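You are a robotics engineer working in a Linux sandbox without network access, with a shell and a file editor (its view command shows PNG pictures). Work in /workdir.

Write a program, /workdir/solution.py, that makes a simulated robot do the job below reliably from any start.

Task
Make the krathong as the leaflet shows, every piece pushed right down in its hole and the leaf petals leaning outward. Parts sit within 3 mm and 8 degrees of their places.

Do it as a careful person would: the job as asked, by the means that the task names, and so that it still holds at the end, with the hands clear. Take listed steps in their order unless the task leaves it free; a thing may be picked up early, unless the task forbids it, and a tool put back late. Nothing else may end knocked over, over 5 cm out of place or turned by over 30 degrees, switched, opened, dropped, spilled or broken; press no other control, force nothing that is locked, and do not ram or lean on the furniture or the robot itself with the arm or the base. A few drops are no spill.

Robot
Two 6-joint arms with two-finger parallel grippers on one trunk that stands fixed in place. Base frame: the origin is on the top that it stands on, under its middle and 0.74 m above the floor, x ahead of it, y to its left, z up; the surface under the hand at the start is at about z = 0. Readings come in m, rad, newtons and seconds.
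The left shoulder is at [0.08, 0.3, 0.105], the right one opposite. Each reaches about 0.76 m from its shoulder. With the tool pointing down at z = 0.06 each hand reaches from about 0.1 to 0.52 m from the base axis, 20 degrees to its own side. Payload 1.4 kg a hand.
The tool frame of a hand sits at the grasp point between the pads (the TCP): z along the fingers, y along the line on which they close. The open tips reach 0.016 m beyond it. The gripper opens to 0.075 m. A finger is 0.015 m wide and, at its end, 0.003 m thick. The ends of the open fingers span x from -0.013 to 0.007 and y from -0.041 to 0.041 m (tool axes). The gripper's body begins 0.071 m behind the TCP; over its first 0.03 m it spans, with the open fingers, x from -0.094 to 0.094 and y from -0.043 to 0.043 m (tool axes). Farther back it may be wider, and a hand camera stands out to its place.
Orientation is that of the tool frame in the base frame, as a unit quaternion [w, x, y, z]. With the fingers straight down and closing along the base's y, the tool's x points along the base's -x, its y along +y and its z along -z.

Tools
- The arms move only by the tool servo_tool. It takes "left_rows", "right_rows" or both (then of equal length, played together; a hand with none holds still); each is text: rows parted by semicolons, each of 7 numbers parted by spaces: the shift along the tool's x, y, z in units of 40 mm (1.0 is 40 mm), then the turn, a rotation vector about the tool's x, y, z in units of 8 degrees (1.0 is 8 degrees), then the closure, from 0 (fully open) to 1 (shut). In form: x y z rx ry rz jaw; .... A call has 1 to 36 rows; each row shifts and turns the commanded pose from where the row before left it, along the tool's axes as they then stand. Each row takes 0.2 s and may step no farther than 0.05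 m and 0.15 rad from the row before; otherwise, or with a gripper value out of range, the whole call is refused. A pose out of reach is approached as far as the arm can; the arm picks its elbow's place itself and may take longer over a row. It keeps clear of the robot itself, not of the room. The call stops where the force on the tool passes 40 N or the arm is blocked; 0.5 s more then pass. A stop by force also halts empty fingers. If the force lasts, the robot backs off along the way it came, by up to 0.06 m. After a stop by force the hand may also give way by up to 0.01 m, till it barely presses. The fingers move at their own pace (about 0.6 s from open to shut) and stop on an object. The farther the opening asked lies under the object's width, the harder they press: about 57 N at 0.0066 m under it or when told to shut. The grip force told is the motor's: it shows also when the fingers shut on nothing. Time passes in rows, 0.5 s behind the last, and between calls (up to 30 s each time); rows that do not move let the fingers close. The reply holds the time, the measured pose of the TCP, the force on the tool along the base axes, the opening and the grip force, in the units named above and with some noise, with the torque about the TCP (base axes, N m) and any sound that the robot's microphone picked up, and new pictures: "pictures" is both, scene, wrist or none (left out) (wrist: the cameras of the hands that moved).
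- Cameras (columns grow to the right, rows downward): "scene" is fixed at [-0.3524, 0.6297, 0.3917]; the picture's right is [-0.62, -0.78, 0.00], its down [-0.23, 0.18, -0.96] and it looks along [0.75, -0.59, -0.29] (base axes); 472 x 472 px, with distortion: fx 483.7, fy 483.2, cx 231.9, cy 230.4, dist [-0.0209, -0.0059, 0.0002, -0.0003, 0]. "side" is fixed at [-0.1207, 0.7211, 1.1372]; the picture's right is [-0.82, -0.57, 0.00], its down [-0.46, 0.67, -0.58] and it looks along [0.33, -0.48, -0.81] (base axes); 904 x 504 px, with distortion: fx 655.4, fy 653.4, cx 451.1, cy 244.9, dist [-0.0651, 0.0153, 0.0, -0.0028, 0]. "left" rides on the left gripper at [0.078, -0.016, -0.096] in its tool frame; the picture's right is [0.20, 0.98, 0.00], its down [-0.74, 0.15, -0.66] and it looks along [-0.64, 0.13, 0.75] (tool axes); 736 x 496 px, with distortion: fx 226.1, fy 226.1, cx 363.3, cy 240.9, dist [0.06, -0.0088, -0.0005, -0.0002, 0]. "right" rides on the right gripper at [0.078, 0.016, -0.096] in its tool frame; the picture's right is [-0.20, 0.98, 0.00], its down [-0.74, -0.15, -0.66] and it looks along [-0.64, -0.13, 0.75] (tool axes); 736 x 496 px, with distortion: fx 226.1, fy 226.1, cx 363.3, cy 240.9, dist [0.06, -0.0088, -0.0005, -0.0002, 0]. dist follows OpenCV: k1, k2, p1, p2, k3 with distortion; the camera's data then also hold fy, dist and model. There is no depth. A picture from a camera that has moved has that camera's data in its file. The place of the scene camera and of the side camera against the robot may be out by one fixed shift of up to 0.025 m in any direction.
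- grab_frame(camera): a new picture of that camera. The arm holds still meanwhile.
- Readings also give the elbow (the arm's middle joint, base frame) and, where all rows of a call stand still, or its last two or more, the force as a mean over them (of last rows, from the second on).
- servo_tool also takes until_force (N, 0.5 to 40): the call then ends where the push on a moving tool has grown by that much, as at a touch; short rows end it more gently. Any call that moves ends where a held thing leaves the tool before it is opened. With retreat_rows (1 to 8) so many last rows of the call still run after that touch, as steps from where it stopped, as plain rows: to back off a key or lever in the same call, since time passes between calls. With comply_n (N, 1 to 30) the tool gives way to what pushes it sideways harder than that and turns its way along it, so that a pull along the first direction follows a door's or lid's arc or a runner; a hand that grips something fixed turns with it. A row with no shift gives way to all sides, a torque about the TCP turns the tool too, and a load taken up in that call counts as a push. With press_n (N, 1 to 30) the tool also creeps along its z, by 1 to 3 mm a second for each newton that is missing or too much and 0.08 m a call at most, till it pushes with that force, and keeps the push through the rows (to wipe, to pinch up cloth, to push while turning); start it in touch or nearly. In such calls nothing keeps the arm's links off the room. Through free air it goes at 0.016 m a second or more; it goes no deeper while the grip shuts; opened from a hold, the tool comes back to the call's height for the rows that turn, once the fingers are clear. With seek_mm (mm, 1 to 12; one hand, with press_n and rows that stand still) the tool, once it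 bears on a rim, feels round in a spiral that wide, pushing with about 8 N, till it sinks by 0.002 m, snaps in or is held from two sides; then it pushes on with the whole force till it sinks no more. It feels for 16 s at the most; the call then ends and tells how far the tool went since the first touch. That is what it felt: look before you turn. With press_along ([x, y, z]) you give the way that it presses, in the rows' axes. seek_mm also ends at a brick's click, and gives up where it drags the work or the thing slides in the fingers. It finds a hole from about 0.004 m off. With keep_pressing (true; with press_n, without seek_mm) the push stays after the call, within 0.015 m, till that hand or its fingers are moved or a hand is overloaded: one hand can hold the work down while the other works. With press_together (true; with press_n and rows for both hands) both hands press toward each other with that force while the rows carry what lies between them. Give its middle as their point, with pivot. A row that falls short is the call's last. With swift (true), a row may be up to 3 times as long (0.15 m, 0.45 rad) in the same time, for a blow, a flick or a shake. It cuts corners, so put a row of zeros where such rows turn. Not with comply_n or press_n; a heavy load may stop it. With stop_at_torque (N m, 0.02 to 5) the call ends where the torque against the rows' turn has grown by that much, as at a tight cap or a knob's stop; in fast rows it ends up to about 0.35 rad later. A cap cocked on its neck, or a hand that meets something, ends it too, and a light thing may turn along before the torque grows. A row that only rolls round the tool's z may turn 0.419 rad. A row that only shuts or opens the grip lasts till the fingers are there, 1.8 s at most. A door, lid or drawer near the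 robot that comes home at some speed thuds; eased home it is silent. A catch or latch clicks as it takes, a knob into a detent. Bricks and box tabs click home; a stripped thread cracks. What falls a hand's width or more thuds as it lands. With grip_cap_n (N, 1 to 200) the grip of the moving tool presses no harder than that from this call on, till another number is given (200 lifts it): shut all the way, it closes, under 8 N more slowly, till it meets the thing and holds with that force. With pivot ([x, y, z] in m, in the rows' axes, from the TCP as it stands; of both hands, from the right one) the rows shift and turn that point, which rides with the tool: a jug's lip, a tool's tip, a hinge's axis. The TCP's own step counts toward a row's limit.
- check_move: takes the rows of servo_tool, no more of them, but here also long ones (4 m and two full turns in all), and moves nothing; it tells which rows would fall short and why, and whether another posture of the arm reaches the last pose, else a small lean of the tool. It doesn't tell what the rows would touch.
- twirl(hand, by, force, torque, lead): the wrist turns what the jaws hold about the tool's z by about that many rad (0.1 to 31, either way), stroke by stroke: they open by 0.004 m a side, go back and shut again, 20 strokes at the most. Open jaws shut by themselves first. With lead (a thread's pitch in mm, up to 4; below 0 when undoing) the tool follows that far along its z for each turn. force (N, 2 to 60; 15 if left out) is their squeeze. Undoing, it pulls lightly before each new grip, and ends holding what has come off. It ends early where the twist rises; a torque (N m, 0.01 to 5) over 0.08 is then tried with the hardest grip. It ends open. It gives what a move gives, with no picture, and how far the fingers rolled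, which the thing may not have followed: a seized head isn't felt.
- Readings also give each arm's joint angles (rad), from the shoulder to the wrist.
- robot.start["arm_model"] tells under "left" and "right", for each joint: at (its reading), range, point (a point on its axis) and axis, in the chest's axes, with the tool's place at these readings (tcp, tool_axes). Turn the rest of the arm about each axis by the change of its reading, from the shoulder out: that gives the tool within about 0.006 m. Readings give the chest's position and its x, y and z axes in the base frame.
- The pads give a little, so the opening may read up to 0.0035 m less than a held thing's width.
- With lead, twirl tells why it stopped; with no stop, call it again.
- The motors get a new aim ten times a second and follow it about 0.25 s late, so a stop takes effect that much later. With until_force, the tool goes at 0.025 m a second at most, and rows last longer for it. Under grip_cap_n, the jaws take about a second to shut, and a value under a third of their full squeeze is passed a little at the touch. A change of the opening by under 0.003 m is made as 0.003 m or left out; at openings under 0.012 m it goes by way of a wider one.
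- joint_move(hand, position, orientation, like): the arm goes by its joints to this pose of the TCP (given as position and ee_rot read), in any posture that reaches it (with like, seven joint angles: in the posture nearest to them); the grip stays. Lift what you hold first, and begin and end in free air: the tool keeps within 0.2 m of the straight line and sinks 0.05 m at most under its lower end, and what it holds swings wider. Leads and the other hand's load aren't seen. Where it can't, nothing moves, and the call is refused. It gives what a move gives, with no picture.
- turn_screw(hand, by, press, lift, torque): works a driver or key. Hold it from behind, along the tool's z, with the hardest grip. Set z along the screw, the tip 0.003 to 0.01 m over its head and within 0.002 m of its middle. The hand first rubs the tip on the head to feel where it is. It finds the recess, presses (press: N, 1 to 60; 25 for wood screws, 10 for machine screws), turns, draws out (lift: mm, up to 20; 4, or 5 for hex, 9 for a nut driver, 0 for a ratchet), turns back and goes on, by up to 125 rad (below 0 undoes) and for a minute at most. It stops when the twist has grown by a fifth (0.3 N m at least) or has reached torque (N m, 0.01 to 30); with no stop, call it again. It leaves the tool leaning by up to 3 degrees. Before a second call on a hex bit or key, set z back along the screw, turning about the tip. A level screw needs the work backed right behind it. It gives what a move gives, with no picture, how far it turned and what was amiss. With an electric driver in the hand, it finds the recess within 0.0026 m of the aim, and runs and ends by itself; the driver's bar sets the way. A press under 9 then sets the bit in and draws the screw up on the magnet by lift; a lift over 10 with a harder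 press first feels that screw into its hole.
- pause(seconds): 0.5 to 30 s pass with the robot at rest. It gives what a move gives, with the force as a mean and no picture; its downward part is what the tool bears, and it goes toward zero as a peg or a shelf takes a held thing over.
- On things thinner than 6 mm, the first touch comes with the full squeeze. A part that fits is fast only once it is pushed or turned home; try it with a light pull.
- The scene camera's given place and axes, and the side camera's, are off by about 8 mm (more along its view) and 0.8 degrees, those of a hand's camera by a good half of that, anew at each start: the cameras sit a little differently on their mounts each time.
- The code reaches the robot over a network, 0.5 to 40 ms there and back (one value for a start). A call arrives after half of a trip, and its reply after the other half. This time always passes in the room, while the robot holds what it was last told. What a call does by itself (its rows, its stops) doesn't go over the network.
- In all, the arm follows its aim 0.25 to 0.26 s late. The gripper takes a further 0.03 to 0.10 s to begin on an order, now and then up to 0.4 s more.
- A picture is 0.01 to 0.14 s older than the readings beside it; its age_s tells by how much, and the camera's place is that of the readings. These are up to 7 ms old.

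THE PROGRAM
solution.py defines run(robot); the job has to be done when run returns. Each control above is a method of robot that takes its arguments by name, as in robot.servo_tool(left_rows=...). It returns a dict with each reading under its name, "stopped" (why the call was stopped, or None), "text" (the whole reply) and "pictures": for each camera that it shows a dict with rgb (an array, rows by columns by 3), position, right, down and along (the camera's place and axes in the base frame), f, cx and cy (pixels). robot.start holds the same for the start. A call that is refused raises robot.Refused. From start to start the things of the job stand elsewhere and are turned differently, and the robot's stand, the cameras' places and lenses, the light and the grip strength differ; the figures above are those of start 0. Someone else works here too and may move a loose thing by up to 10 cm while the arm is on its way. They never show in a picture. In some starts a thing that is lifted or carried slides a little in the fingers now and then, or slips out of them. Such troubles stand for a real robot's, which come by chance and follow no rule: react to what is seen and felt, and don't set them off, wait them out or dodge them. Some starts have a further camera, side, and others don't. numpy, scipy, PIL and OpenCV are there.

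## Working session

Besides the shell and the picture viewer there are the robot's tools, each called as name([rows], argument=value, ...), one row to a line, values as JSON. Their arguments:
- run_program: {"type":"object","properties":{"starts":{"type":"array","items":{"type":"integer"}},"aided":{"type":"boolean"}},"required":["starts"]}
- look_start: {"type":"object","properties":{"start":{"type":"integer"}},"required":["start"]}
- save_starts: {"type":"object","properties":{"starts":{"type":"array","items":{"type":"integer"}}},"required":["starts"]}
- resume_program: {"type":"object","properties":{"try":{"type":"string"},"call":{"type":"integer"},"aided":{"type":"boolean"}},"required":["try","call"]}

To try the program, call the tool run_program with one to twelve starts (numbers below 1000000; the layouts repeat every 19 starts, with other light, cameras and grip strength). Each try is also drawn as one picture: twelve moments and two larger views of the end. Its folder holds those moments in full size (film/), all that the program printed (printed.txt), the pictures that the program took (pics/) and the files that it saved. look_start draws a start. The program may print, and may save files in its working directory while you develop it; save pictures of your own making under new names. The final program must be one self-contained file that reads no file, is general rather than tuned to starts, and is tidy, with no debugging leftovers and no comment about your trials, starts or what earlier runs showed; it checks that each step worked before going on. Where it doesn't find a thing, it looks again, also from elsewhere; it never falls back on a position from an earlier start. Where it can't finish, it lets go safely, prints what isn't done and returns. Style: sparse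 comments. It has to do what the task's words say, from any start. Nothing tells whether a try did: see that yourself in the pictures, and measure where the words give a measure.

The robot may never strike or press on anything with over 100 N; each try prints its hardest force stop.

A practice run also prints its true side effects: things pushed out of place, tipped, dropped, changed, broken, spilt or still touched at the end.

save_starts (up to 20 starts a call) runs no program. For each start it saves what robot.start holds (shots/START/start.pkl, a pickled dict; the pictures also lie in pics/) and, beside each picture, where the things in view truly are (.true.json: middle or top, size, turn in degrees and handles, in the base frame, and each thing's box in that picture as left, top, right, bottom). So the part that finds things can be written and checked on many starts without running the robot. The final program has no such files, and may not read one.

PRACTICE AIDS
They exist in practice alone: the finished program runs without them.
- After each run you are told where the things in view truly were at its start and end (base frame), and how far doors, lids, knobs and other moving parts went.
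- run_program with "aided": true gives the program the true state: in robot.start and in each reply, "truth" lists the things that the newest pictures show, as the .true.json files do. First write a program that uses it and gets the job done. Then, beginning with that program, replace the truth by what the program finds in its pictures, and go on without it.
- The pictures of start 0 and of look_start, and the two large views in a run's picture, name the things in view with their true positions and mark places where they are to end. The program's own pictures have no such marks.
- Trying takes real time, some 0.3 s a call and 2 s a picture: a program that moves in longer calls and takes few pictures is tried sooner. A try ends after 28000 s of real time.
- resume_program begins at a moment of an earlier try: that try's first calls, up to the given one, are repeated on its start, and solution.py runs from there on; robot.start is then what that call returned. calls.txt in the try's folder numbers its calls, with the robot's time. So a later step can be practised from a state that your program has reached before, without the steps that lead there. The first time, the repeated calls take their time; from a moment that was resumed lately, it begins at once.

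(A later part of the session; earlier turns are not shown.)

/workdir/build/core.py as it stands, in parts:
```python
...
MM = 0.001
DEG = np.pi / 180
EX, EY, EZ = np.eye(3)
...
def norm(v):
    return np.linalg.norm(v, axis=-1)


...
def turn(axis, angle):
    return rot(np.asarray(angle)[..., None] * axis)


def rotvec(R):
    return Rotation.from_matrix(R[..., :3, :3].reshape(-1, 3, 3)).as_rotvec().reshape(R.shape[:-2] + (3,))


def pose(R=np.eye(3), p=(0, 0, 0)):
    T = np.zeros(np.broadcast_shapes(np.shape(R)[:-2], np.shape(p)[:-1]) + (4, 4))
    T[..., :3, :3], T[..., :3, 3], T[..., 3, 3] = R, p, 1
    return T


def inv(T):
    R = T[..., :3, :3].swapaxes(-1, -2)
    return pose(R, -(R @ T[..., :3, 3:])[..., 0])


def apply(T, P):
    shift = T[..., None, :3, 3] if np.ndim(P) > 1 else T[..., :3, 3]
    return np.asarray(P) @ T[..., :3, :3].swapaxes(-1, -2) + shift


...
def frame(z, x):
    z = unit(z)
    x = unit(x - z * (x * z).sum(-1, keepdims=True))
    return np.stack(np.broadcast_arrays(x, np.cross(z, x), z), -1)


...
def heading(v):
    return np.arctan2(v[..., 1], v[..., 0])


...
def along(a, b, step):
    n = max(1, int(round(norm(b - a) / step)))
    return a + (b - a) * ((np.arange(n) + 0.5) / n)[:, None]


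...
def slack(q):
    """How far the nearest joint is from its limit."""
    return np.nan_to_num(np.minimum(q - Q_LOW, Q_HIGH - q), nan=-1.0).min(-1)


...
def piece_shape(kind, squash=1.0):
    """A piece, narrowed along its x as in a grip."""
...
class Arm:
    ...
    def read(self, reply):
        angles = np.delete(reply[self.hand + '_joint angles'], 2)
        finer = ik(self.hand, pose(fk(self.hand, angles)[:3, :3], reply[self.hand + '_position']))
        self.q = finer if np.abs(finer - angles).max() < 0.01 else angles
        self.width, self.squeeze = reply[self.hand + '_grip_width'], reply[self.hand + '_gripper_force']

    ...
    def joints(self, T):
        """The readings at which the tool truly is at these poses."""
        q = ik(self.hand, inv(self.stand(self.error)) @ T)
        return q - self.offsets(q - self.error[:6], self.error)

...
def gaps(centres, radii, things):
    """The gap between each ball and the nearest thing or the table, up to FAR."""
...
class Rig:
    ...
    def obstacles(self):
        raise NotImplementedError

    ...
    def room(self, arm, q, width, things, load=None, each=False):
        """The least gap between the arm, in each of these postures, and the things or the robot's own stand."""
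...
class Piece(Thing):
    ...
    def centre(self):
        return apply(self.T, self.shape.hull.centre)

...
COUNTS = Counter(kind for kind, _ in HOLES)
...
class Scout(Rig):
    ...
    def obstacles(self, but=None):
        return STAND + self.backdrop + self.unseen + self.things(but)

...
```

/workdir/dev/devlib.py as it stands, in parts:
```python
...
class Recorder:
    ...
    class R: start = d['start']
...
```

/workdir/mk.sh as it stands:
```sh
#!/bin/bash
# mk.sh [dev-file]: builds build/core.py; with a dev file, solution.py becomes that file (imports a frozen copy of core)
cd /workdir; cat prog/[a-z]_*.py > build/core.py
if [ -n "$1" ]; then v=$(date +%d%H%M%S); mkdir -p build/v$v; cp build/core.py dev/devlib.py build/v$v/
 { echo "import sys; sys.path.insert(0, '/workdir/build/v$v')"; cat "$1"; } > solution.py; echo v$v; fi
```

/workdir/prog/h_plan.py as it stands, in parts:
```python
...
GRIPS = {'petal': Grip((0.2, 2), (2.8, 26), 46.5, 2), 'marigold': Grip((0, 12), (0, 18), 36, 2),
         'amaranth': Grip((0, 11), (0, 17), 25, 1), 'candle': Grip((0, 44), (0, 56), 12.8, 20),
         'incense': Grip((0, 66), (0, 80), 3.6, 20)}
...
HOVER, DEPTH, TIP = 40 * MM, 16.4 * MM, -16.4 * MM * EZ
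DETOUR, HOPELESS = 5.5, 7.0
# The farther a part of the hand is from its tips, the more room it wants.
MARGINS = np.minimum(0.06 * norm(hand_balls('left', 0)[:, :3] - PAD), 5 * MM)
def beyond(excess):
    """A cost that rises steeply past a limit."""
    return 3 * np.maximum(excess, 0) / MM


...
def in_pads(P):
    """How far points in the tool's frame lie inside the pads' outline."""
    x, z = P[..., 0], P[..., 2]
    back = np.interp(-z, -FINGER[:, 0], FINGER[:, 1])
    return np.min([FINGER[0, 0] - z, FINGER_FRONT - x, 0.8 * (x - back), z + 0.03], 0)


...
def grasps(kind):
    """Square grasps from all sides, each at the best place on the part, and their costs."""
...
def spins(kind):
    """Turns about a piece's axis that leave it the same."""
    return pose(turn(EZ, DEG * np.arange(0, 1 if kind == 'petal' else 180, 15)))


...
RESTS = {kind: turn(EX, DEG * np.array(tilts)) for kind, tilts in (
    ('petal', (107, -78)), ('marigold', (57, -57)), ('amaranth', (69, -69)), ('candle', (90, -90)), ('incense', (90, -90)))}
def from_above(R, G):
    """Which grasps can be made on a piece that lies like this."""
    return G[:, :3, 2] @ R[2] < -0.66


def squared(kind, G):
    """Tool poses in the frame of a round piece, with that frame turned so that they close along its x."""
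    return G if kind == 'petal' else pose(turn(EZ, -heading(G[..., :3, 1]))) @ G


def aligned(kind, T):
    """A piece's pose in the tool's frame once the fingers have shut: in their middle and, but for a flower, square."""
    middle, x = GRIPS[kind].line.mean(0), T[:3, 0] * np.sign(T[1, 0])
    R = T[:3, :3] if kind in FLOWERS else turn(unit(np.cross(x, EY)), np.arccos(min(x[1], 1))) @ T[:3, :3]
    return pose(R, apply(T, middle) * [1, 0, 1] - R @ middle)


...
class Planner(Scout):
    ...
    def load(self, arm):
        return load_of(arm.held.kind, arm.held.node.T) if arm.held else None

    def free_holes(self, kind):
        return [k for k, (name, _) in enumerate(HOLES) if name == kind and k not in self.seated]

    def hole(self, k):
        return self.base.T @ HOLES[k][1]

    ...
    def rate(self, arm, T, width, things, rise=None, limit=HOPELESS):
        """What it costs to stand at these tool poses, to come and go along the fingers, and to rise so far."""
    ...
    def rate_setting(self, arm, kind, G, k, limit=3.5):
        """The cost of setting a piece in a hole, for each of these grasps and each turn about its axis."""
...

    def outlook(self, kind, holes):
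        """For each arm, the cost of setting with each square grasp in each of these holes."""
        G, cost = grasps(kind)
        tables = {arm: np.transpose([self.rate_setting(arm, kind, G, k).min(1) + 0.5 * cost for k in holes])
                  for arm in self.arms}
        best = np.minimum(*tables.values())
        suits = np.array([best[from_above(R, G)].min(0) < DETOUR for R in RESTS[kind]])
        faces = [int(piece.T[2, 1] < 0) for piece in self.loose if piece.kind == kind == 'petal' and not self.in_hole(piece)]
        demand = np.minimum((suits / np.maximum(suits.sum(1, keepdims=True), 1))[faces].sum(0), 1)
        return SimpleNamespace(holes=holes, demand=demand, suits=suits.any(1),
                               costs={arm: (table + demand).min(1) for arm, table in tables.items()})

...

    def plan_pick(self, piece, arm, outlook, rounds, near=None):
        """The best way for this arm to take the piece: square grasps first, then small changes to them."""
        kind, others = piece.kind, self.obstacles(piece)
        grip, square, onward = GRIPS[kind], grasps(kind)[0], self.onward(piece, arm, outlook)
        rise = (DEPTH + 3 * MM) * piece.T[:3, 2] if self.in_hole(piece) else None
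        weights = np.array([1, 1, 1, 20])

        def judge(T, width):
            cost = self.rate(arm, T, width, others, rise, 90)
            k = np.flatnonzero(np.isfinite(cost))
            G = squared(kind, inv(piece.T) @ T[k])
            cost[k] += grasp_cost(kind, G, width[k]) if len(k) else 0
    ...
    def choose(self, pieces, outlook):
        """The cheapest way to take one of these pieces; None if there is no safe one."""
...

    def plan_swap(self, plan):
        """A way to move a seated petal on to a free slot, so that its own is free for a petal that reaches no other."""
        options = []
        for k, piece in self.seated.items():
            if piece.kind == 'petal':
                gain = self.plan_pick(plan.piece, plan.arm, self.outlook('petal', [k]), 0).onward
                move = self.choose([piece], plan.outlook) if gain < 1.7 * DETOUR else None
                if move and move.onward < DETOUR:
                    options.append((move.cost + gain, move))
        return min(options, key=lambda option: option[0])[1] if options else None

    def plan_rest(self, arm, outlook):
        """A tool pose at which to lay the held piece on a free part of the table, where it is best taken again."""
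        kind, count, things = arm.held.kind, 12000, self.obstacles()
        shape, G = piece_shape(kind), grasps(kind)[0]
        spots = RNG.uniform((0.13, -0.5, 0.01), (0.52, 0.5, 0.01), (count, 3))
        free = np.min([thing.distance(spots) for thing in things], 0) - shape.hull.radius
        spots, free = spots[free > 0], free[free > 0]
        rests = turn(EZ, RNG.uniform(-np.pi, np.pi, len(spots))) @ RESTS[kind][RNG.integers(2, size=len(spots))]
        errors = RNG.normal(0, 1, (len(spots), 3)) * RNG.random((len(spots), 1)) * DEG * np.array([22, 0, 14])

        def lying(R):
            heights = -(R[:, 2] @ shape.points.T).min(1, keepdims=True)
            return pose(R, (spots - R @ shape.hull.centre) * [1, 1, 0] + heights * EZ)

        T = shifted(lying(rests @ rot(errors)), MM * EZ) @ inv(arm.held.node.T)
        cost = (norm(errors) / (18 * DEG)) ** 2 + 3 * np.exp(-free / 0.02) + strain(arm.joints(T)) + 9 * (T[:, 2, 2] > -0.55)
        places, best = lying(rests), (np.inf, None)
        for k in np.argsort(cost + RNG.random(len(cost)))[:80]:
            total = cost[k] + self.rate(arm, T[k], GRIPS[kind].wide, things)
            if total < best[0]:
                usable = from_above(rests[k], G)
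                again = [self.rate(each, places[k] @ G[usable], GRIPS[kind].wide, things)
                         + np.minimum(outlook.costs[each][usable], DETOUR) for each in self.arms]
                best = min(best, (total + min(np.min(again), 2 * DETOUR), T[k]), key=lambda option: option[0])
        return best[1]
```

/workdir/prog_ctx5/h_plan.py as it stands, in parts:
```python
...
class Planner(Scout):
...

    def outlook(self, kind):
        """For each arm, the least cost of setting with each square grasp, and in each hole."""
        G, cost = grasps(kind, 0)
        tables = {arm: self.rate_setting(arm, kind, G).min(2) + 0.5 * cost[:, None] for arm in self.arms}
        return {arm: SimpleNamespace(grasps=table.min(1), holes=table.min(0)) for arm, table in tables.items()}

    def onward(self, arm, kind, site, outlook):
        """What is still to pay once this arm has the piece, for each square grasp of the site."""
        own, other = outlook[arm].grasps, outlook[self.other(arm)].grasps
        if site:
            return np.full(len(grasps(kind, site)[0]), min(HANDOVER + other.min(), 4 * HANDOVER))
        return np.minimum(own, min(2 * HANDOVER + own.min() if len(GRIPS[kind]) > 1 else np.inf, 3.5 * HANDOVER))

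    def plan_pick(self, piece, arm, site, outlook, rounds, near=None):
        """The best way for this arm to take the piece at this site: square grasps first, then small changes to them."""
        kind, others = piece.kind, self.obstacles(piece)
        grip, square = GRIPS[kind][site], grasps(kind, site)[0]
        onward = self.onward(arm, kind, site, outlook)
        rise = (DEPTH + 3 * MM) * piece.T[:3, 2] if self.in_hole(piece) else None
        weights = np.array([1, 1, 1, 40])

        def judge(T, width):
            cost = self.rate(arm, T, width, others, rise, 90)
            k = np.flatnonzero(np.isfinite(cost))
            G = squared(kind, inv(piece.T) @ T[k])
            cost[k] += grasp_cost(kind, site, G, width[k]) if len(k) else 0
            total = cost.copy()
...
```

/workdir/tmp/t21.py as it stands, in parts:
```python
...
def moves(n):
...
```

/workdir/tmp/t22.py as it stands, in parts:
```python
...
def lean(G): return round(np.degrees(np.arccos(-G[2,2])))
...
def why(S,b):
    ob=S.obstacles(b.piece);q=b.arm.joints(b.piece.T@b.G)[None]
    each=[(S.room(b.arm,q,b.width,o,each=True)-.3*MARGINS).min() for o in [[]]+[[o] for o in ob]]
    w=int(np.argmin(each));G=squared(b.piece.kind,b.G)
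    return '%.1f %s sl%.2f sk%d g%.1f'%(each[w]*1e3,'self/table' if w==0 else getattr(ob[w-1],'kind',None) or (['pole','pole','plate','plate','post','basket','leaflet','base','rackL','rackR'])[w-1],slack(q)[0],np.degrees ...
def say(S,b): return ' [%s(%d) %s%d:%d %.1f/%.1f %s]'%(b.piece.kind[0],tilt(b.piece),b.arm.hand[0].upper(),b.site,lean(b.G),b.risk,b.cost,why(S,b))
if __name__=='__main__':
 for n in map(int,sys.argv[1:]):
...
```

```bash
cd /workdir
cat prog/b_fit.py
```

```text
# ---------------------------------------------------------------- shapes

BEVELS = unit([v for v in itertools.product((-1, 0, 1), repeat=3) if any(v)])


class Solid:
    """A convex body."""

    def __init__(self, points, colour=None):
        hull = ConvexHull(points)
        eq = hull.equations
        self.colour, self.points = colour, hull.points[hull.vertices]
        self.planes = eq[np.unique(np.round(eq, 5), axis=0, return_index=True)[1]]
        self.bounds = np.vstack([self.planes, np.c_[BEVELS, -(self.points @ BEVELS.T).max(0)]])
        self.centre = (self.points.min(0) + self.points.max(0)) / 2
        self.radius = norm(self.points - self.centre).max()
        self.edges = [(*hull.points[np.delete(hull.simplices[i], k)], eq[i, :3], eq[j, :3])
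                      for i, near in enumerate(hull.neighbors) for k, j in enumerate(near)
                      if i < j and eq[i, :3] @ eq[j, :3] < 0.9995]

    def distance(self, P):
        return (self.bounds[:, :3] @ P.T + self.bounds[:, 3:]).max(0)

    def crossed(self, eye, P, grow=0.0):
        """Whether the solid lies on the way from the eye to each point."""
        d = P - eye
        t = np.clip(d @ (self.centre - eye) / (d * d).sum(1), 0, 1)
        hit = norm(eye + t[:, None] * d - self.centre) < self.radius + grow
        if hit.any():
            a = self.planes[:, :3] @ eye + self.planes[:, 3] - grow
            b = d[hit] @ self.planes[:, :3].T
            t = -a / np.where(np.abs(b) < 1e-12, 1e-12, b)
            hit[hit] = np.where(b < 0, t, 0).max(1).clip(0) < np.where(b >= 0, t, 1).min(1).clip(None, 1)
        return hit


def box(low, high):
    return np.array(list(itertools.product(*zip(low, high))), float)


def ring(radius, z=0.0, n=16):
    return radius * polar(2 * np.pi * np.arange(n) / n) + z * EZ


def lathe(profile, n=16):
    return np.vstack([ring(r, z, n) for r, z in profile])


class Shape:
    """Coloured solids, and marks: polygons on their faces, counter-clockwise about the face's normal."""

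    def __init__(self, solids, marks=(), step=2.5 * MM):
        self.solids = solids
        self.points = np.vstack([solid.points for solid in solids])
        self.hull = Solid(box(self.points.min(0), self.points.max(0)))
        rows, colours, owner = [], [], []
        for solid in solids:
            for a, b, n1, n2 in solid.edges if solid.colour else ():
                for p in along(a, b, min(step, solid.radius / 7)):
                    rows.append([p, unit(b - a), n1, n2, n1 + n2])
                    colours.append(solid.colour)
                    owner.append(-1)
        for k, (corners, normal, colour) in enumerate(marks):
            for a, b in zip(corners, np.roll(corners, -1, 0)):
                for p in along(a, b, step):
                    rows.append([p, unit(b - a), normal, -normal, np.cross(b - a, normal)])
                    colours.append(colour)
                    owner.append(k)
        self.rows, self.colours, self.owner = np.array(rows).reshape(-1, 5, 3), np.array(colours), np.array(owner)

    def distance(self, P):
        return np.min([solid.distance(P) for solid in self.solids], 0)

    def crossed(self, eye, P, grow=0.0):
        hit = self.hull.crossed(eye, P, grow)
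        if hit.any():
            hit[hit] = np.any([solid.crossed(eye, P[hit], grow) for solid in self.solids], 0)
        return hit

    def outline(self, eye):
        """Points of the contour seen from the eye, with its direction, its outer side and its colour."""
        P, tangent, n1, n2, out = self.rows.transpose(1, 0, 2)
        ray = unit(eye - P)
        f1, f2 = (ray * n1).sum(1), (ray * n2).sum(1)
        k = np.flatnonzero(np.where(self.owner < 0, f1 * f2 < 0, f1 > 0.3))
        side = unit(np.cross(tangent[k], ray[k]))
        side *= np.sign((side * out[k]).sum(1))[:, None]
        free = ~self.crossed(eye, P[k] + np.where(self.owner[k, None] >= 0, 3 * MM * ray[k], 0.3 * MM * side))
        for solid in self.solids:
            same = self.colours[k] == solid.colour
            if same.any():
                free[same] &= ~solid.crossed(eye, (P[k] + 0.8 * MM * side - 0.1 * ray[k])[same])
        k = k[free]
        return P[k], tangent[k], side[free], self.colours[k]


class Node:
    """A pose under estimation, with what is known of it beforehand. Without a spread it is fixed."""

    def __init__(self, T, spread=None, parent=None):
        self.parent, self.cover = parent, np.zeros((6, 6))
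        self.reset(T, spread)

    def reset(self, T, spread=None):
        self.T, self.prior, self.info = T, T, None
        if spread is not None:
            sigma = np.concatenate([np.broadcast_to(s, 3) for s in spread])
            A = np.kron(np.eye(2), T[:3, :3])
            self.info = A.T @ np.diag(sigma ** -2.0) @ A

    def loosen(self, spread):
        """Takes the last fit as what is known, less sure by the spread."""
        self.reset(self.T, spread)
        self.info = np.linalg.inv(np.linalg.inv(self.info) + self.cover)

    def line(self):
        return [self] + (self.parent.line() if self.parent else [])

    def world(self):
        return self.parent.world() @ self.T if self.parent else self.T


class Thing:
    """A shape at a place."""

    def __init__(self, shape, T=np.eye(4), spread=None, parent=None):
        self.shape, self.node = shape, Node(T, spread, parent)

    @property
    def T(self):
        return self.node.world()

    def distance(self, P):
        return self.shape.distance(apply(inv(self.T), P))

    def crossed(self, eye, P, grow=0.0):
        back = inv(self.T)
        return self.shape.crossed(apply(back, eye), apply(back, P), grow)


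# ---------------------------------------------------------------- pictures, and fitting shapes to them

def camera_pose(picture):
    return pose(frame(picture['along'], picture['right']), picture['position'])


class Lens:
    def __init__(self, picture):
        self.f = np.array([picture['f'], picture.get('fy', picture['f'])], float)
        self.c = np.array([picture['cx'], picture['cy']]) - 0.5
        self.dist = np.array(picture.get('dist', np.zeros(5)), float)
        self.K = np.array([[self.f[0], 0, self.c[0]], [0, self.f[1], self.c[1]], [0, 0, 1]])
        self.size = np.array(picture['rgb'].shape[1::-1])

    def project(self, P):
        z = np.maximum(P[..., 2], MM)
        x, y = P[..., 0] / z, P[..., 1] / z
        k1, k2, p1, p2, k3 = self.dist
        r2 = np.minimum(x * x + y * y, 4.5)
        k = 1 + r2 * (k1 + r2 * (k2 + r2 * k3))
        u = x * k + 2 * p1 * x * y + p2 * (r2 + 2 * x * x)
        v = y * k + 2 * p2 * x * y + p1 * (r2 + 2 * y * y)
        return np.stack([u, v], -1) * self.f + self.c

    def rays(self, uv):
        uv = np.asarray(uv, float)
        if not uv.size:
            return np.zeros((0, 3))
        stop = (cv2.TERM_CRITERIA_COUNT, 20, 0)
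        xy = cv2.undistortPointsIter(uv.reshape(-1, 1, 2), self.K, self.dist, None, None, stop).reshape(uv.shape)
        return unit(np.concatenate([xy, np.ones_like(xy[..., :1])], -1))

    def covers(self, P, margin=3):
        uv = self.project(P)
        return (P[..., 2] > 0.02) & np.all((uv >= margin) & (uv <= self.size - 1 - margin), -1)


def sample(image, uv):
    flat = np.clip(uv, -99, 4000).astype(np.float32).reshape(-1, 2)
    grid = np.zeros((len(flat) // 1000 * 1000 + 1000, 2), np.float32)
    grid[:len(flat)] = flat
    out = cv2.remap(image, grid.reshape(-1, 1000, 2), None, cv2.INTER_LINEAR)
    return out.reshape((-1,) + image.shape[2:])[:len(flat)].reshape(uv.shape[:-1] + image.shape[2:])


TINTS = ['plain', 'hidden', 'green', 'orange', 'purple', 'yellow', 'red', 'white']


class View:
    """A picture from a hand's camera, with the pose of that hand and what was in the way."""

    def __init__(self, arm, rgb, others=()):
        self.arm, self.rgb, self.others = arm, rgb, list(others)
        self.q, self.width = arm.q, arm.width
        self.renew()

    def renew(self, T=None, spread=(1.5 * MM, 0.25 * DEG)):
        self.node = Node(self.arm.tool(self.q) if T is None else T, spread)
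        self.mount = self.arm.mount()
        self.blockers = [Thing(gripper(self.width), parent=self.node)] + self.others

    def camera(self):
        return self.node.world() @ self.mount

    def eye(self):
        return self.camera()[:3, 3]

    def pixel(self, P):
        return self.arm.lens.project(apply(inv(self.camera()), P))

    def colour(self, uv):
        return sample(self.rgb, uv) * self.arm.gains

    def tints(self):
        """For each pixel, which of TINTS it shows."""
        red, green, blue = np.moveaxis(cv2.GaussianBlur(self.rgb * self.arm.gains, (0, 0), 0.7) + 4, -1, 0)
        u, v = np.log(green / red), np.log(blue / red)
        rows, columns = np.mgrid[2:len(red):4, 2:len(red[0]):4]
        rays = self.ray(np.c_[columns.ravel(), rows.ravel()])
        free = self.sees(self.eye() + rays * np.minimum(self.eye()[2] / np.maximum(-rays[:, 2:], 1e-3), 0.6), grow=3 * MM)
        hidden = cv2.resize(np.uint8(~free).reshape(rows.shape), red.shape[::-1], interpolation=cv2.INTER_NEAREST) > 0
        tests = [hidden, (u > 0.06) & (v < 0.05), (v < -1.15) & (u < 0.17 * v - 0.16), (u < -0.35) & (v > u + 0.25),
                 v < -1.2, (u < -0.45) & (v > u - 0.33), (v > -0.22) & (red > 70)]
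        return np.uint8(np.select(tests, range(1, len(TINTS))))

    def unclaimed(self):
        return self.tints

    def claim(self, things):
        """Leaves only the tints that these things don't explain."""
        self.unclaimed = self.tints.copy()
        for thing in things:
            for solid in thing.shape.solids:
                local = apply(inv(self.camera()) @ thing.T, solid.points)
                if self.arm.lens.covers(local, -40).all():
                    corners = cv2.convexHull(np.int32(np.rint(self.arm.lens.project(local))))
                    cv2.fillConvexPoly(self.unclaimed, corners, TINTS.index('hidden'))
                    cv2.polylines(self.unclaimed, [corners], True, TINTS.index('hidden'), 2)

    def tint_at(self, P):
        local = apply(np.float32(inv(self.camera())), np.float32(P))
        uv = np.rint(self.arm.lens.project(local)).astype(int)
        inside = (local[:, 2] > 0.02) & np.all((uv >= 0) & (uv < self.arm.lens.size), 1)
        return np.where(inside, self.unclaimed[uv[:, 1] * inside, uv[:, 0] * inside], TINTS.index('hidden'))

    def ray(self, uv):
        return self.arm.lens.rays(uv) @ self.camera()[:3, :3].T

    def sees(self, P, things=(), grow=MM):
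        seen, eye = self.arm.lens.covers(apply(inv(self.camera()), P)), self.eye()
        for thing in itertools.chain(self.blockers, things):
            if seen.any():
                seen[seen] = ~thing.crossed(eye, P[seen], grow)
        return seen


# Mixes of red, green and blue that are higher inside a thing of this colour than around it,
# and the least step across its edge as a part of the brightness. A crease may step either way.
CUES = {'dark': ((-0.5, -0.5, 0), 0.10), 'light': ((0.5, 0.6, -0.4), 0.08), 'green': ((-1, 1.08, -0.22), 0.06),
        'white': ((-0.3, 0, 1), 0.08), 'orange': ((0.35, 0, -1), 0.08), 'purple': ((0.2, -1, 0.6), 0.08),
        'yellow': ((0.35, 0.35, -1), 0.08), 'red': ((0.75, -1, 0.2), 0.05), 'tan': ((0.3, -0.4, -0.5), 0.06),
        'pale': ((-0.75, 1, 0), 0.05), 'crease': ((0.2, 0.6, 0.2), 0.05)}

# A blossom's outline is ragged, so its points count for little.
BLOSSOM_TRUST = 0.1


def find_edges(view, uv, normal, colours, reach):
    """The shift along each normal to the likeliest edge, and a weight for it."""
    s = np.arange(-reach - 2.5, reach + 2.75, 0.5)
    line = uv[:, None] + s[:, None] * normal[:, None]
    side = 0.6 * normal[:, None, ::-1] * [1, -1]
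    profile = (view.colour(line + side) + view.colour(line - side)) / 2
    mix = np.array([CUES[c][0] for c in colours])
    least = np.array([CUES[c][1] for c in colours])
    level = ndimage.maximum_filter1d(profile[..., :2].mean(-1), 9, axis=1) + 12
    fall = -7 * ndimage.gaussian_filter1d(np.einsum('nsc,nc->ns', profile, mix), 1.3, axis=1, order=1)
    fall = np.where((colours == 'crease')[:, None], np.abs(fall), fall)
    strength = fall / level / least[:, None]
    peak = (fall >= np.roll(fall, 1, 1)) & (fall >= np.roll(fall, -1, 1)) & (np.abs(s) <= reach + 0.5)
    merit = np.where(peak, np.sqrt(strength.clip(0)) * np.exp(-0.5 * (s / reach) ** 2), 0)
    i, k = np.arange(len(uv)), np.argmax(merit, 1).clip(1, len(s) - 2)
    a, b, c = fall[i, k - 1], fall[i, k], fall[i, k + 1]
    shift = s[k] + 0.25 * (a - c) / np.minimum(a - 2 * b + c, -1e-6)
    return shift.clip(-reach - 1, reach + 1), np.where(peak[i, k], (strength[i, k] - 0.8).clip(0, 1), 0)


def match(view, thing, others, reach):
    """Pairs the thing's contour with edges in the picture."""
    T = thing.T
    P, tangent, side, colours = thing.shape.outline(apply(inv(T), view.eye()))
    k = view.sees(apply(T, P), [other for other in others if other is not thing])
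    if not k.any():
        return None
    P, tangent, side, colours = P[k], tangent[k], side[k], colours[k]
    uv = view.pixel(apply(T, P))
    normal = unit(view.pixel(apply(T, P + 1e-4 * tangent)) - uv)[:, ::-1] * [1, -1]
    normal *= np.sign(((view.pixel(apply(T, P + 1e-4 * side)) - uv) * normal).sum(1))[:, None]
    shift, weight = find_edges(view, uv, normal, colours, reach + ('orange' in colours))
    return SimpleNamespace(view=view, thing=thing, P=P, normal=normal, goal=(uv * normal).sum(1) + shift,
                           weight=weight, miss=shift, colours=colours, rough=1 + (colours == 'orange'),
                           trust=np.where(np.isin(colours, ('orange', 'purple')), BLOSSOM_TRUST, 1))


def agreement(matches, thing, colours=None, view=None, within=1.2):
    """The part of a thing's contour that lies on an edge, and how many of its points were in sight."""
    hits = [(m.weight * (np.abs(m.miss) < within * m.rough))[np.isin(m.colours, colours or m.colours)]
            for m in matches if m.thing is thing and view in (None, m.view)]
    hits = np.concatenate(hits + [[]])
    return hits.sum() / max(len(hits), 1), len(hits)


def fit(views, things, others=(), reaches=(8, 5, 3, 2, 2), fixed=()):
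    """Moves the free nodes till the things' contours lie on the pictures' edges."""
    nodes = {n: None for item in [*views, *things] for n in item.node.line() if n.info is not None and n not in fixed}
    slot = {n: slice(6 * k, 6 * k + 6) for k, n in enumerate(nodes)}
    for reach in reaches:
        matches = [m for m in (match(view, thing, others, reach) for view in views for thing in things) if m]
        for scale in (0.8, 0.45, 0.3):
            H, g = np.zeros((6 * len(nodes),) * 2), np.zeros(6 * len(nodes))
            for m in matches:
                W = apply(m.thing.T, m.P)
                at = (m.view.pixel(W + 1e-5 * np.eye(4, 3)[:, None]) * m.normal).sum(-1)
                slope, m.miss = (at[:3] - at[3]).T / 1e-5, m.goal - at[3]
                J = np.zeros((len(W), len(g)))
                for sign, line in ((1, m.thing.node.line()), (-1, m.view.node.line())):
                    for n in line:
                        if n in slot:
                            T = n.world()
                            local = slope @ T[:3, :3]
                            J[:, slot[n]] += sign * np.hstack([local, np.cross(apply(inv(T), W), local)])
                w = m.trust * m.weight / (1 + (m.miss / (scale * reach * m.rough)) ** 2) ** 2 / (0.3 * reach * m.rough) ** 2
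                H += J.T @ (J * w[:, None])
                g += J.T @ (w * m.miss)
            for n in nodes:
                H[slot[n], slot[n]] += n.info
                g[slot[n]] -= n.info @ untwist(inv(n.prior) @ n.T)
            step = np.linalg.solve(H, g)
            for n in nodes:
                n.T = n.T @ twist(step[slot[n]])
    cover = np.linalg.inv(H)
    for n in nodes:
        n.cover = cover[slot[n], slot[n]]
    return matches
```

```bash
cd /workdir; cat prog/f_find.py; grep -n "^def \|^class " prog/e_see.py
```

```text
# ---------------------------------------------------------------- finding the pieces

MAIN_TINT = {'petal': 'green', 'marigold': 'orange', 'amaranth': 'purple', 'candle': 'yellow', 'incense': 'red'}
FLOWERS, STICKS = ('marigold', 'amaranth'), ('candle', 'incense')
SURE = {'petal': 0.62, 'marigold': 0.55, 'amaranth': 0.55, 'candle': 0.55, 'incense': 0.42}


class Piece(Thing):
    def __init__(self, kind, T, spread=(6 * MM, 12 * DEG)):
        super().__init__(piece_shape(kind), T, spread)
        self.kind, self.quality, self.upright = kind, 1.0, False

    @property
    def centre(self):
        return apply(self.T, self.shape.hull.centre)

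    @property
    def sure(self):
        return self.quality > SURE[self.kind]

    def overlaps(self, other):
        inner = apply(self.T, probes(self.kind)[0])
        return isinstance(other, Piece) and (norm(self.centre - other.centre) < 9 * MM
                                             or (other.distance(inner) < 0).mean() > 0.4)


def votes(views, P, tints, partly=0.0):
    """The share of the pictures in which each point shows each tint; another piece's tint counts partly."""
    table = np.array([[1.0 if name == tint else partly * (name in MAIN_TINT.values()) for tint in tints] for name in TINTS])
    total, count = np.zeros((len(P), len(tints))), np.full((len(P), 1), 0.4)
    for view in views:
        seen = view.tint_at(P)
        weight = ((seen != TINTS.index('hidden')) * np.minimum(0.3 / norm(P - view.eye()), 1) ** 3)[:, None]
        total += weight * table[seen]
        count += weight
    return total / count


def best_views(views, point, count, things=()):
    """The nearest pictures that show the point."""
    around = point + 0.015 * np.eye(4, 3)
    ranked = sorted((norm(view.eye() - point), k) for k, view in enumerate(views) if view.sees(around, things).sum() > 2)
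    return [views[k] for n, (far, k) in enumerate(ranked[:count]) if n < 3 or far < 1.7 * ranked[0][0]]


@functools.lru_cache(None)
def probes(kind):
    """Points just inside a piece's parts, with their tints and weights."""
    points, tints, weights = [], [], []
    for solid in piece_shape(kind).solids:
        if solid.colour in TINTS:
            inner = solid.points.mean(0) + (solid.points - solid.points.mean(0)) * (0.8 if solid.radius > 6 * MM else 0.3)
            if kind in STICKS:
                inner = along(solid.points[:, 2].min().clip(0) * EZ, solid.points[:, 2].max() * EZ, 2 * MM)
            chosen = [inner.mean(0)]
            for _ in range(int(solid.radius / (3 * MM))):
                chosen.append(inner[cdist(inner, chosen).min(1).argmax()])
            points += chosen
            tints += [solid.colour] * len(chosen)
            weights += [len(chosen) ** -0.6] * len(chosen)
    return np.array(points), tints, np.array(weights) / sum(weights)


def clearance(P, things):
    """How far points are from the table and the things."""
    return gaps(P, 0.0, things)


def ground_under(spot, things):
    column = spot * [1, 1, 0] + np.arange(100, -1, -1)[:, None] * 0.5 * MM * EZ
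    return column[np.argmax(clearance(column, things) <= 0)]


def likely_poses(views, kind, spot, known, count=5):
    """Poses round the spot at which the piece rests on something, and its parts show their tints in the pictures."""
    points, tints, weights = probes(kind)
    names, main = sorted(set(tints)), points[np.array(tints) == MAIN_TINT[kind]].mean(0)
    corners = piece_shape(kind).points[::1 if kind == 'petal' else 3]
    step, cells = 2.2 * MM, int((min(norm(corners - main).max(), 0.06) + 0.018) / (2.2 * MM))
    grid = spot + step * np.moveaxis(np.mgrid[-cells:cells + 1, -cells:cells + 1, -cells:cells + 1], 0, -1)
    free, field = clearance(grid, known), np.zeros(grid.shape[:3] + (len(names),), np.float32)
    field[free > -2 * MM] = votes(views, grid[free > -2 * MM], names, 0.5)
    field = ndimage.gaussian_filter(field, (0.6, 0.6, 0.6, 0))
    which = [names.index(tint) for tint in tints]

    def cell(T, P):
        return tuple(np.moveaxis(np.rint((apply(T, P) - spot) / step).astype(int).clip(-cells, cells) + cells, -1, 0))

    def merit(T):
        lowest = free[cell(T, corners)].min(-1)
        return field[(*cell(T, points), which)] @ weights - 25 * (np.abs(lowest) - 2.5 * MM).clip(0, 0.01)

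    n = 24000 if kind == 'petal' else 6000
    R = (turn(EZ, RNG.uniform(-np.pi, np.pi, n)) @ turn(EX, RNG.normal(np.pi / 2, 0.6, n))
         @ turn(EZ, np.pi * RNG.integers(2, size=n) + RNG.normal(0, 0.6, n)))
    T = pose(R, RNG.normal(spot, 8 * MM, (n, 3)) - R @ main)
    if kind == 'petal':
        bud, odds = points[tints.index('white')], field[..., names.index('white')].ravel().astype(float) ** 8 + 1e-12
        T[::2, :3, 3] = grid.reshape(-1, 3)[RNG.choice(len(odds), n // 2, p=odds / odds.sum())] - R[::2] @ bud
    T = T[norm(apply(T, main) - spot) < 0.03]
    for keep, scale in ((400, 1), (300, 0.7), (200, 0.5), (150, 0.4), (100, 0.3), (100, 0.2), (100, 0.15)):
        T = T[np.argsort(-merit(T))[:keep]]
        moves = RNG.normal(size=(len(T), 16, 6)) * np.repeat([3 * MM, 12 * DEG], 3) * scale
        moves[:, 0] = 0
        pivots = pose(p=points[RNG.integers(len(points), size=(len(T), 16))])
        T = T[:, None] @ pivots @ twist(moves) @ inv(pivots)
        T = T[np.arange(len(T)), merit(T).argmax(1)]
    chosen = []
    for each in T[np.argsort(-merit(T))]:
        if merit(each) > 0.35 and all(differ(kind, each, other) for other in chosen):
            chosen.append(each)
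    return chosen[:count]


def differ(kind, A, B):
    far, wide = gap(A, B)
    return far > 8 * MM or (wide if kind == 'petal' else norm(A[:3, 2] - B[:3, 2])) > 0.45


def turned_over(T):
    """The pose of a petal that has the same outline but shows its other face."""
    return T @ pose(turn(unit([0, 0.24, 1]), np.pi))


def quality(matches, piece):
    """How well a piece's parts and marks lie on the edges: each colour counts by the root of its length."""
    parts = np.array([agreement(matches, piece, [colour]) for colour in np.unique(piece.shape.colours)])
    return parts[:, 0] @ np.sqrt(parts[:, 1]) / (np.sqrt(parts[:, 1]).sum() + 1)


def evidence(matches, piece):
    """What speaks for a piece's pose; parts that it puts out of sight add nothing."""
    parts = np.array([agreement(matches, piece, [colour]) for colour in np.unique(piece.shape.colours)])
    return (parts[:, 0] - 0.3) @ parts[:, 1]


def fitted(views, kind, T, others, upright=False):
    """A piece moved from T onto the pictures' edges. Its quality is less where it lacks its tint, floats or sinks."""
    piece = Piece(kind, T, ((4 * MM, 4 * MM, 0.5 * MM), (DEG, DEG, 4 * DEG)) if upright else (6 * MM, 12 * DEG))
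    piece.quality = quality(fit(views, [piece], others, (5, 3, 2, 1.5), [view.node for view in views]), piece)
    piece.upright = upright
    if kind != 'incense':
        piece.quality -= max(0.4 - tint_share(views, piece), 0)
    if not upright:
        resting = piece.shape.solids[-1] if kind in FLOWERS else piece.shape
        sunk, floating = (clearance(apply(piece.T, part.points), others).min() for part in (piece.shape, resting))
        piece.quality -= 0.05 + 30 * (max(-sunk - 3 * MM, 0) + max(floating - 3 * MM, 0))
    return piece


def tint_share(views, piece):
    points, tints, _ = probes(piece.kind)
    tint = MAIN_TINT[piece.kind]
    return votes(views, apply(piece.T, points[np.array(tints) == tint]), [tint]).mean()


def piece_in(views, kind, hole, known):
    """The piece that stands in a hole, if there seems to be one."""
    views = best_views(views, hole[:3, 3] + 0.025 * EZ, 9, known)
    poses = [hole, hole @ pose(turn(EZ, np.pi))][:1 + (kind == 'petal')]
    tries = [fitted(views, kind, T, known, True) for T in poses
             if len(views) > 1 and (kind == 'incense' or tint_share(views, Piece(kind, T)) > 0.4)]
    return max(tries, key=lambda piece: piece.quality, default=None)


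def piece_at(views, kind, spot, known):
    """The piece that best explains what the pictures show at the spot."""
    views, tries = best_views(views, spot + 5 * MM * EZ, 9, [thing for thing in known if isinstance(thing, Holder)]), []
    if len(views) < 2:
        return None
    if kind in FLOWERS:
        ground = ground_under(spot, [thing for thing in known if isinstance(thing, Holder)])
        for R in (np.eye(3), turn(EX, np.pi)):
            tries.append(fitted(views, kind, pose(R, ground - (piece_shape(kind).points @ R[2]).min() * EZ), known, True))
            if tries[-1].quality > SURE[kind] + 0.15:
                return tries[-1]
    for T in likely_poses(views, kind, spot, known):
        tries.append(fitted(views, kind, T, known))
        if kind == 'petal':
            tries.append(fitted(views, kind, turned_over(tries[-1].T), known))
        if max(piece.quality for piece in tries) > SURE[kind] + 0.1:
            break
    return max(tries, key=lambda piece: piece.quality, default=None)


def find_pieces(views, kind, count, P, known):
    """Up to so many pieces of a kind that lie among the points and are not known yet; the clearest are taken first."""
    found, tree = [], cKDTree(P)

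    def claim():
        for view in views:
            view.claim([thing for thing in known + found if isinstance(thing, Piece)])

    def take(piece, least):
        if piece and piece.quality > least and not any(piece.overlaps(other) for other in known + found):
            found.append(piece)
            claim()

    claim()
    for rack in known:
        for name, T in rack.holes if isinstance(rack, Holder) else ():
            if name == kind and len(found) < count and tree.query((rack.T @ T)[:3, 3])[0] < 0.01:
                take(piece_in(views, kind, rack.T @ T, known + found), SURE[kind])
    if len(found) < count:
        P = P[votes(views, P, [MAIN_TINT[kind]])[:, 0] > 0.25]
        around = cKDTree(P).query_ball_point(P, 13 * MM)
    for least in (SURE[kind], 0.3):
        untried = np.ones(len(P), bool)
        for _ in range(2 * (count - len(found)) + 2):
            if len(found) == count:
                break
            share = votes(views, P, [MAIN_TINT[kind]])[:, 0] * untried
            if not (share > 0.3).any():
                break
            spot = P[np.argmax([(share[near] ** 4).sum() for near in around] * (share > 0.3))]
            piece = piece_at(views, kind, spot, known + found)
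            take(piece, least)
            untried &= norm(P - spot) > 20 * MM
    return found
5:def level_grid(centre, half, step):
10:def dark_spots(view, centre, half, step=0.6 * MM):
29:def locate_base(view, guess, half):
54:def locate_rack(views, side):
76:def sighting(view, landmark, T, others=()):
85:def adjoint(T):
90:def calibrate(arms, sightings):
125:def meet(eye_a, ray_a, eye_b, ray_b):
134:def feature_points(views):
152:def locate_leaflet(views):
```

```bash
cd /workdir; python - <<'EOF'
import re
s=open('prog/h_plan.py').read()
s=s.replace("""DETOUR, HOPELESS = 5.5, 7.0
""","""# What it costs to upright a piece in the fingers, and to lay it down and take it again.
UPRIGHTING, DETOUR, HOPELESS = 1.5, 6.0, 7.0
""")
s=s.replace('''@functools.lru_cache(None)
def piece_balls(kind):''','''def lean(T):
    """The angle, about the line between the fingers, by which a held piece's axis points past the wrist."""
    return np.arctan2(T[..., 0, 2], -T[..., 2, 2])


def swung(kind, T, angle):
    """A held piece's pose once it has swung, about where it is pinched, to a lean that is less by this angle."""
    line = apply(T, GRIPS[kind].line)
    depth = in_pads(line)
    pinch = pose(p=line[depth > min(depth.max() - MM, 0)].mean(0))
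    return pinch @ pose(turn(EY, angle)) @ inv(pinch) @ T


def walls(rack):
    """Frames on the upper edges of a rack's bars, their y pointing off the bar."""
    frames = []
    for solid in rack.shape.solids[1:]:
        half = solid.points.max(0) - solid.centre
        for s in (-1, 1):
            spots = along(solid.centre + half * [s, -0.92, 1], solid.centre + half * [s, 0.92, 1], 18 * MM)
            frames += [*pose(frame(EZ, -s * EY), spots), pose(frame(EZ, s * EX), solid.centre + half * [0, s, 1])]
    return rack.T @ np.array(frames)


def at_wall(wall, T, tilt, side):
    """The tool's pose at which the tip of a piece, held at T, touches a wall while the piece leans off it."""
    tip = pose(frame(T[..., :3, 2] * [1, 0, 1], side * EY), apply(T, TIP))
    return wall @ pose(turn(EX, -tilt), MM * np.array([0, 1.5, -7])) @ inv(tip)


@functools.lru_cache(None)
def piece_balls(kind):''')
a=s.index('    def outlook(self'); b=s.index('    def plan_pick(')
s=s[:a]+'''    def outlook(self, kind):
        """For each arm and square grasp, the cost of setting; and how much each free hole is needed for other pieces."""
        (G, cost), holes = grasps(kind), self.free_holes(kind)
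        leans, faces = lean(inv(G)), G[:, 0, 1] > 0
        uprights = ((faces[:, None] == faces) & (np.abs(leans[:, None]) < 100 * DEG)
                    & (np.abs(leans - leans[:, None] / 2) < np.abs(leans[:, None]) / 2 + 10 * DEG))
        tables = {}
        for arm in self.arms:
            direct = np.transpose([self.rate_setting(arm, kind, G, k).min(1) + 0.5 * cost for k in holes])
            tables[arm] = np.minimum(direct, UPRIGHTING + np.where(uprights[..., None], direct, np.inf).min(1))
        demand = np.zeros(len(holes))
        for piece in self.loose:
            if piece.kind == kind == 'petal':
                usable = from_above(piece.T[:3, :3], G)
                reaches = np.any([tables[arm][usable & (slack(arm.joints(piece.T @ G)) > 0.05)].min(0, initial=9) < DETOUR
                                  for arm in self.arms], 0)
                demand += reaches / max(reaches.sum(), 1)
        return SimpleNamespace(holes=holes, demand=2 * demand,
                               costs={arm: (table + 2 * demand).min(1) for arm, table in tables.items()})

    def onward(self, kind, arm, outlook):
        """What is still to pay once the arm has a piece, for each square grasp."""
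        awkward = np.min([grasps(kind)[0][:, :3, 2] @ R[2] for R in RESTS[kind]], 0) + 0.75
        return np.minimum(outlook.costs[arm], outlook.demand.min() + DETOUR + 6 * awkward.clip(0))

'''+s[b:]
s=s.replace("self.onward(piece, arm, outlook)","self.onward(kind, arm, outlook)")
a=s.index('    def plan_swap('); b=s.index('    def plan_rest(')
s=s[:a]+'''    def plan_setting(self, arm, outlook, T):
        """For each of these poses of the held piece in the fingers, the cost of the best hole, that hole, and the turn."""
        kind = arm.held.kind
        cost = np.stack([self.rate_setting(arm, kind, inv(T), k, 5.5) + demand
                         for k, demand in zip(outlook.holes, outlook.demand)], 1)
        best = [np.unravel_index(each.argmin(), each.shape) for each in cost]
        return [SimpleNamespace(cost=each[n, m], hole=outlook.holes[n], spin=spins(kind)[m]) for each, (n, m) in zip(cost, best)]

    def plan_upright(self, arm, outlook):
        """Where and how far to swing the held piece in the fingers, by pushing its tip against a rack's bar."""
        kind, T, things = arm.held.kind, arm.held.node.T, self.obstacles()
        side, width, balls = np.sign(lean(T)), GRIPS[kind].slack, piece_balls(kind)
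        swings = lean(T) - side * DEG * np.arange(-8, 50, 8)
        swings, tilts = swings[swings * side > 10 * DEG], DEG * np.arange(20, 65, 7)
        if not len(swings):
            return None
        ends = swung(kind, T, swings)
        places = np.vstack([walls(rack) for rack in self.racks])

        def judge(tool, T):
            cost = self.rate(arm, tool, width, things, 25 * MM * EZ)
            k = np.isfinite(cost)
            centres = apply((tool @ T)[k], balls[:, :3])
            return np.place(cost, k, cost[k] + beyond(3 * MM - gaps(centres, balls[:, 3], self.loose).min(1))) or cost

        first = judge(at_wall(places[:, None], T, tilts, side), T) + (tilts / (55 * DEG)) ** 4
        last = judge(at_wall(places[:, None], ends, 0, side), ends)
        last += [plan.cost for plan in self.plan_setting(arm, outlook, ends)]
        cost = 0.5 * first[:, :, None] + last[:, None] + 0.5 * np.abs(tilts[:, None] - np.abs(swings))
        n, m, k = np.unravel_index(cost.argmin(), cost.shape)
        return SimpleNamespace(cost=cost[n, m, k], wall=places[n], tilt=tilts[m], swing=swings[k]) if cost.min() < 12 else None

'''+s[b:]
open('prog/h_plan.py','w').write(s)
EOF
./mk.sh
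cat > tmp/t30.py <<'EOF'
"""Plans whole jobs with ideal moves."""
from hd import *
import warnings;warnings.simplefilter('ignore')
def tilt(p): return np.degrees(np.arccos(p.T[2,2].clip(-1,1)))
def why(S,b):
    ob=S.obstacles(b.piece);q=b.arm.joints(b.piece.T@b.G)[None]
    each=[(S.room(b.arm,q,b.width,o,each=True)-.3*MARGINS).min() for o in [[]]+[[o] for o in ob]]
    w=int(np.argmin(each));G=squared(b.piece.kind,b.G)
    return '%.1f %s sl%.2f sk%d'%(each[w]*1e3,'self/table' if w==0 else getattr(ob[w-1],'kind',None) or (['pole','pole','plate','plate','post','basket','leaflet','base','rackL','rackR'])[w-1],slack(q)[0],np.degrees(np.arccos(abs(G[0,1]))))
def ideal(b):
    T=inv(squared(b.piece.kind,b.G))
    return aligned(b.piece.kind,T)
if __name__=='__main__':
 for n in map(int,sys.argv[1:]):
  S=load(n,Planner,False);t0=time.time();line=''
  for kind in COUNTS:
    for it in range(14):
      P=[p for p in S.loose if p.kind==kind]
      if not P or not S.free_holes(kind): break
      O=S.outlook(kind);b=S.choose(P,O)
      if not b:
        for p in P:
          b=min((S.plan_pick(p,a,O,12) for a in S.arms),key=lambda b:b.risk);line+='\n     NONE %s %s t%d %.1f %s\n'%(kind,p.centre[:2].round(2),tilt(p),b.risk,why(S,b));S.loose.remove(p)
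        break
      a=b.arm;a.held=Piece(kind,ideal(b));S.loose.remove(b.piece)
      line+=' %s%s'%(kind[0],a.hand[0].upper())+('(t%d r%.1f %s)'%(tilt(b.piece),b.risk,why(S,b)) if b.risk>3.5 else '')
      O=S.outlook(kind);s=S.plan_setting(a,O,a.held.node.T[None])[0]
      if s.cost>O.demand.min()+2.5:
        u=S.plan_upright(a,O)
        if u and u.cost+UPRIGHTING<s.cost:
          l=lean(a.held.node.T);a.held.node.T=swung(kind,a.held.node.T,u.swing);line+='^(%d>%d t%d %.1f)'%(l/DEG,lean(a.held.node.T)/DEG,u.tilt/DEG,u.cost)
          s=S.plan_setting(a,O,a.held.node.T[None])[0]
      if np.isfinite(s.cost):
        k=s.hole;S.seated[k]=Piece(kind,S.hole(k));c=s.cost-O.demand[O.holes.index(k)];line+='%d'%k+('[%.1f]'%c if c>3 else '')
      else:
        T=S.plan_rest(a,O)
        if T is None: line+=' NOREST';a.held=None;continue
        W=T@a.held.node.T;R=min((turn(EZ,heading((W[:3,:3]@R0.T)[:,0]))@R0 for R0 in RESTS[kind]),key=lambda R:norm(rotvec(R.T@W[:3,:3])))
        S.loose.append(Piece(kind,pose(R,W[:3,3]*[1,1,0]-(piece_shape(kind).points@R[2]).min()*EZ)));line+='~'+('!' if b.onward<DETOUR else '')
      a.held=None
  print(n,'%.0fs'%(time.time()-t0),line,flush=True)
EOF
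cd tmp; export OMP_NUM_THREADS=1 OPENBLAS_NUM_THREADS=1; (timeout 500 python t30.py 9 0 1 > o1.txt 2>&1 & timeout 500 python t30.py 2 5 8 > o2.txt 2>&1; wait); cat o1.txt o2.txt
```

```text
9 50s  mR1 mR0 mR2 aR4 aR5 aR3 pR7 pR9 pL13 pL6 pR^(-101>-39 t41 0.6)11 pL10 pL^(-98>7 t41 7.2)8[3.3] pL~ pR^(-100>-48 t41 1.1)12 pL~ pR^(-98>0 t41 2.5)14 cR15 iR18 iR17 iR16
0 55s  mR1 mR0 mR2 aR4 aR5 aR^(47>24 t20 0.8)3 pL6 pL13 pL11 pL14 pL^(90>24 t48 2.6)8 pL~ pL^(-97>-48 t41 2.3)10 pL^(-96>-32 t41 3.0)12 pL^(77>8 t41 3.0)7
     NONE petal [0.13 0.35] t77 15.0 -0.6 self/table sl0.48 sk37
 cR15 iR18 iR17 iR16
1 56s  mR1 mR0 mR2 aR4 aR5 aR3 pL6 pL^(25>0 t27 2.5)9 pL^(63>24 t34 3.2)11 pL^(-98>-48 t41 3.0)10 pL^(-101>-48 t41 3.4)8 pL^(91>-8 t48 4.9)12 pL^(-96>0 t41 6.0)7 pL(t107 r3.8 -0.7 rackL sl0.16 sk7)~ pR^(-89>-48 t41 0.8)13
     NONE petal [0.39 0.29] t107 7.8 -1.8 rackL sl0.86 sk18
 cR15 iR18 iR17 iR16
2 47s  mR0 mR1 mR^(76>16 t41 0.9)2 aR4 aR3 aR5 pL13 pL11 pR^(-91>-31 t34 1.8)6 pR10 pL^(49>-7 t34 3.0)8 pL^(26>-7 t34 3.7)7 pR^(98>-7 t62 3.4)14 pR^(-100>-16 t41 2.7)12 pR^(-97>-48 t41 1.0)9 cR15 iR17 iR16 iR18
5 49s  mR1 mR0 mR~ mL2 aR4 aR5 aR3 pL6 pL12 pL7 pL13 pL14 pL^(68>0 t34 1.9)9 pL^(80>24 t41 2.6)11 pL^(-97>-48 t41 1.9)8 pL~ pL^(-100>-48 t41 1.0)10 cR15 iR18 iR17 iR16
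8 51s  mR0 mR1 mR^(-122>-39 t62 4.3)2 aR4 aR3 aR5 pR7 pL13 pL14 pL^(-94>-32 t41 2.6)11 pL^(-93>-48 t34 1.6)8 pL^(-99>7 t41 2.4)6 pR^(-86>-48 t34 1.2)9 pL~ pR^(-100>-24 t41 2.5)10 pL(t77 r4.3 -0.6 self/table sl0.18 sk14)~! pL^(-91>-32 t34 1.7)12 cR15 iR17 iR16 iR18
```

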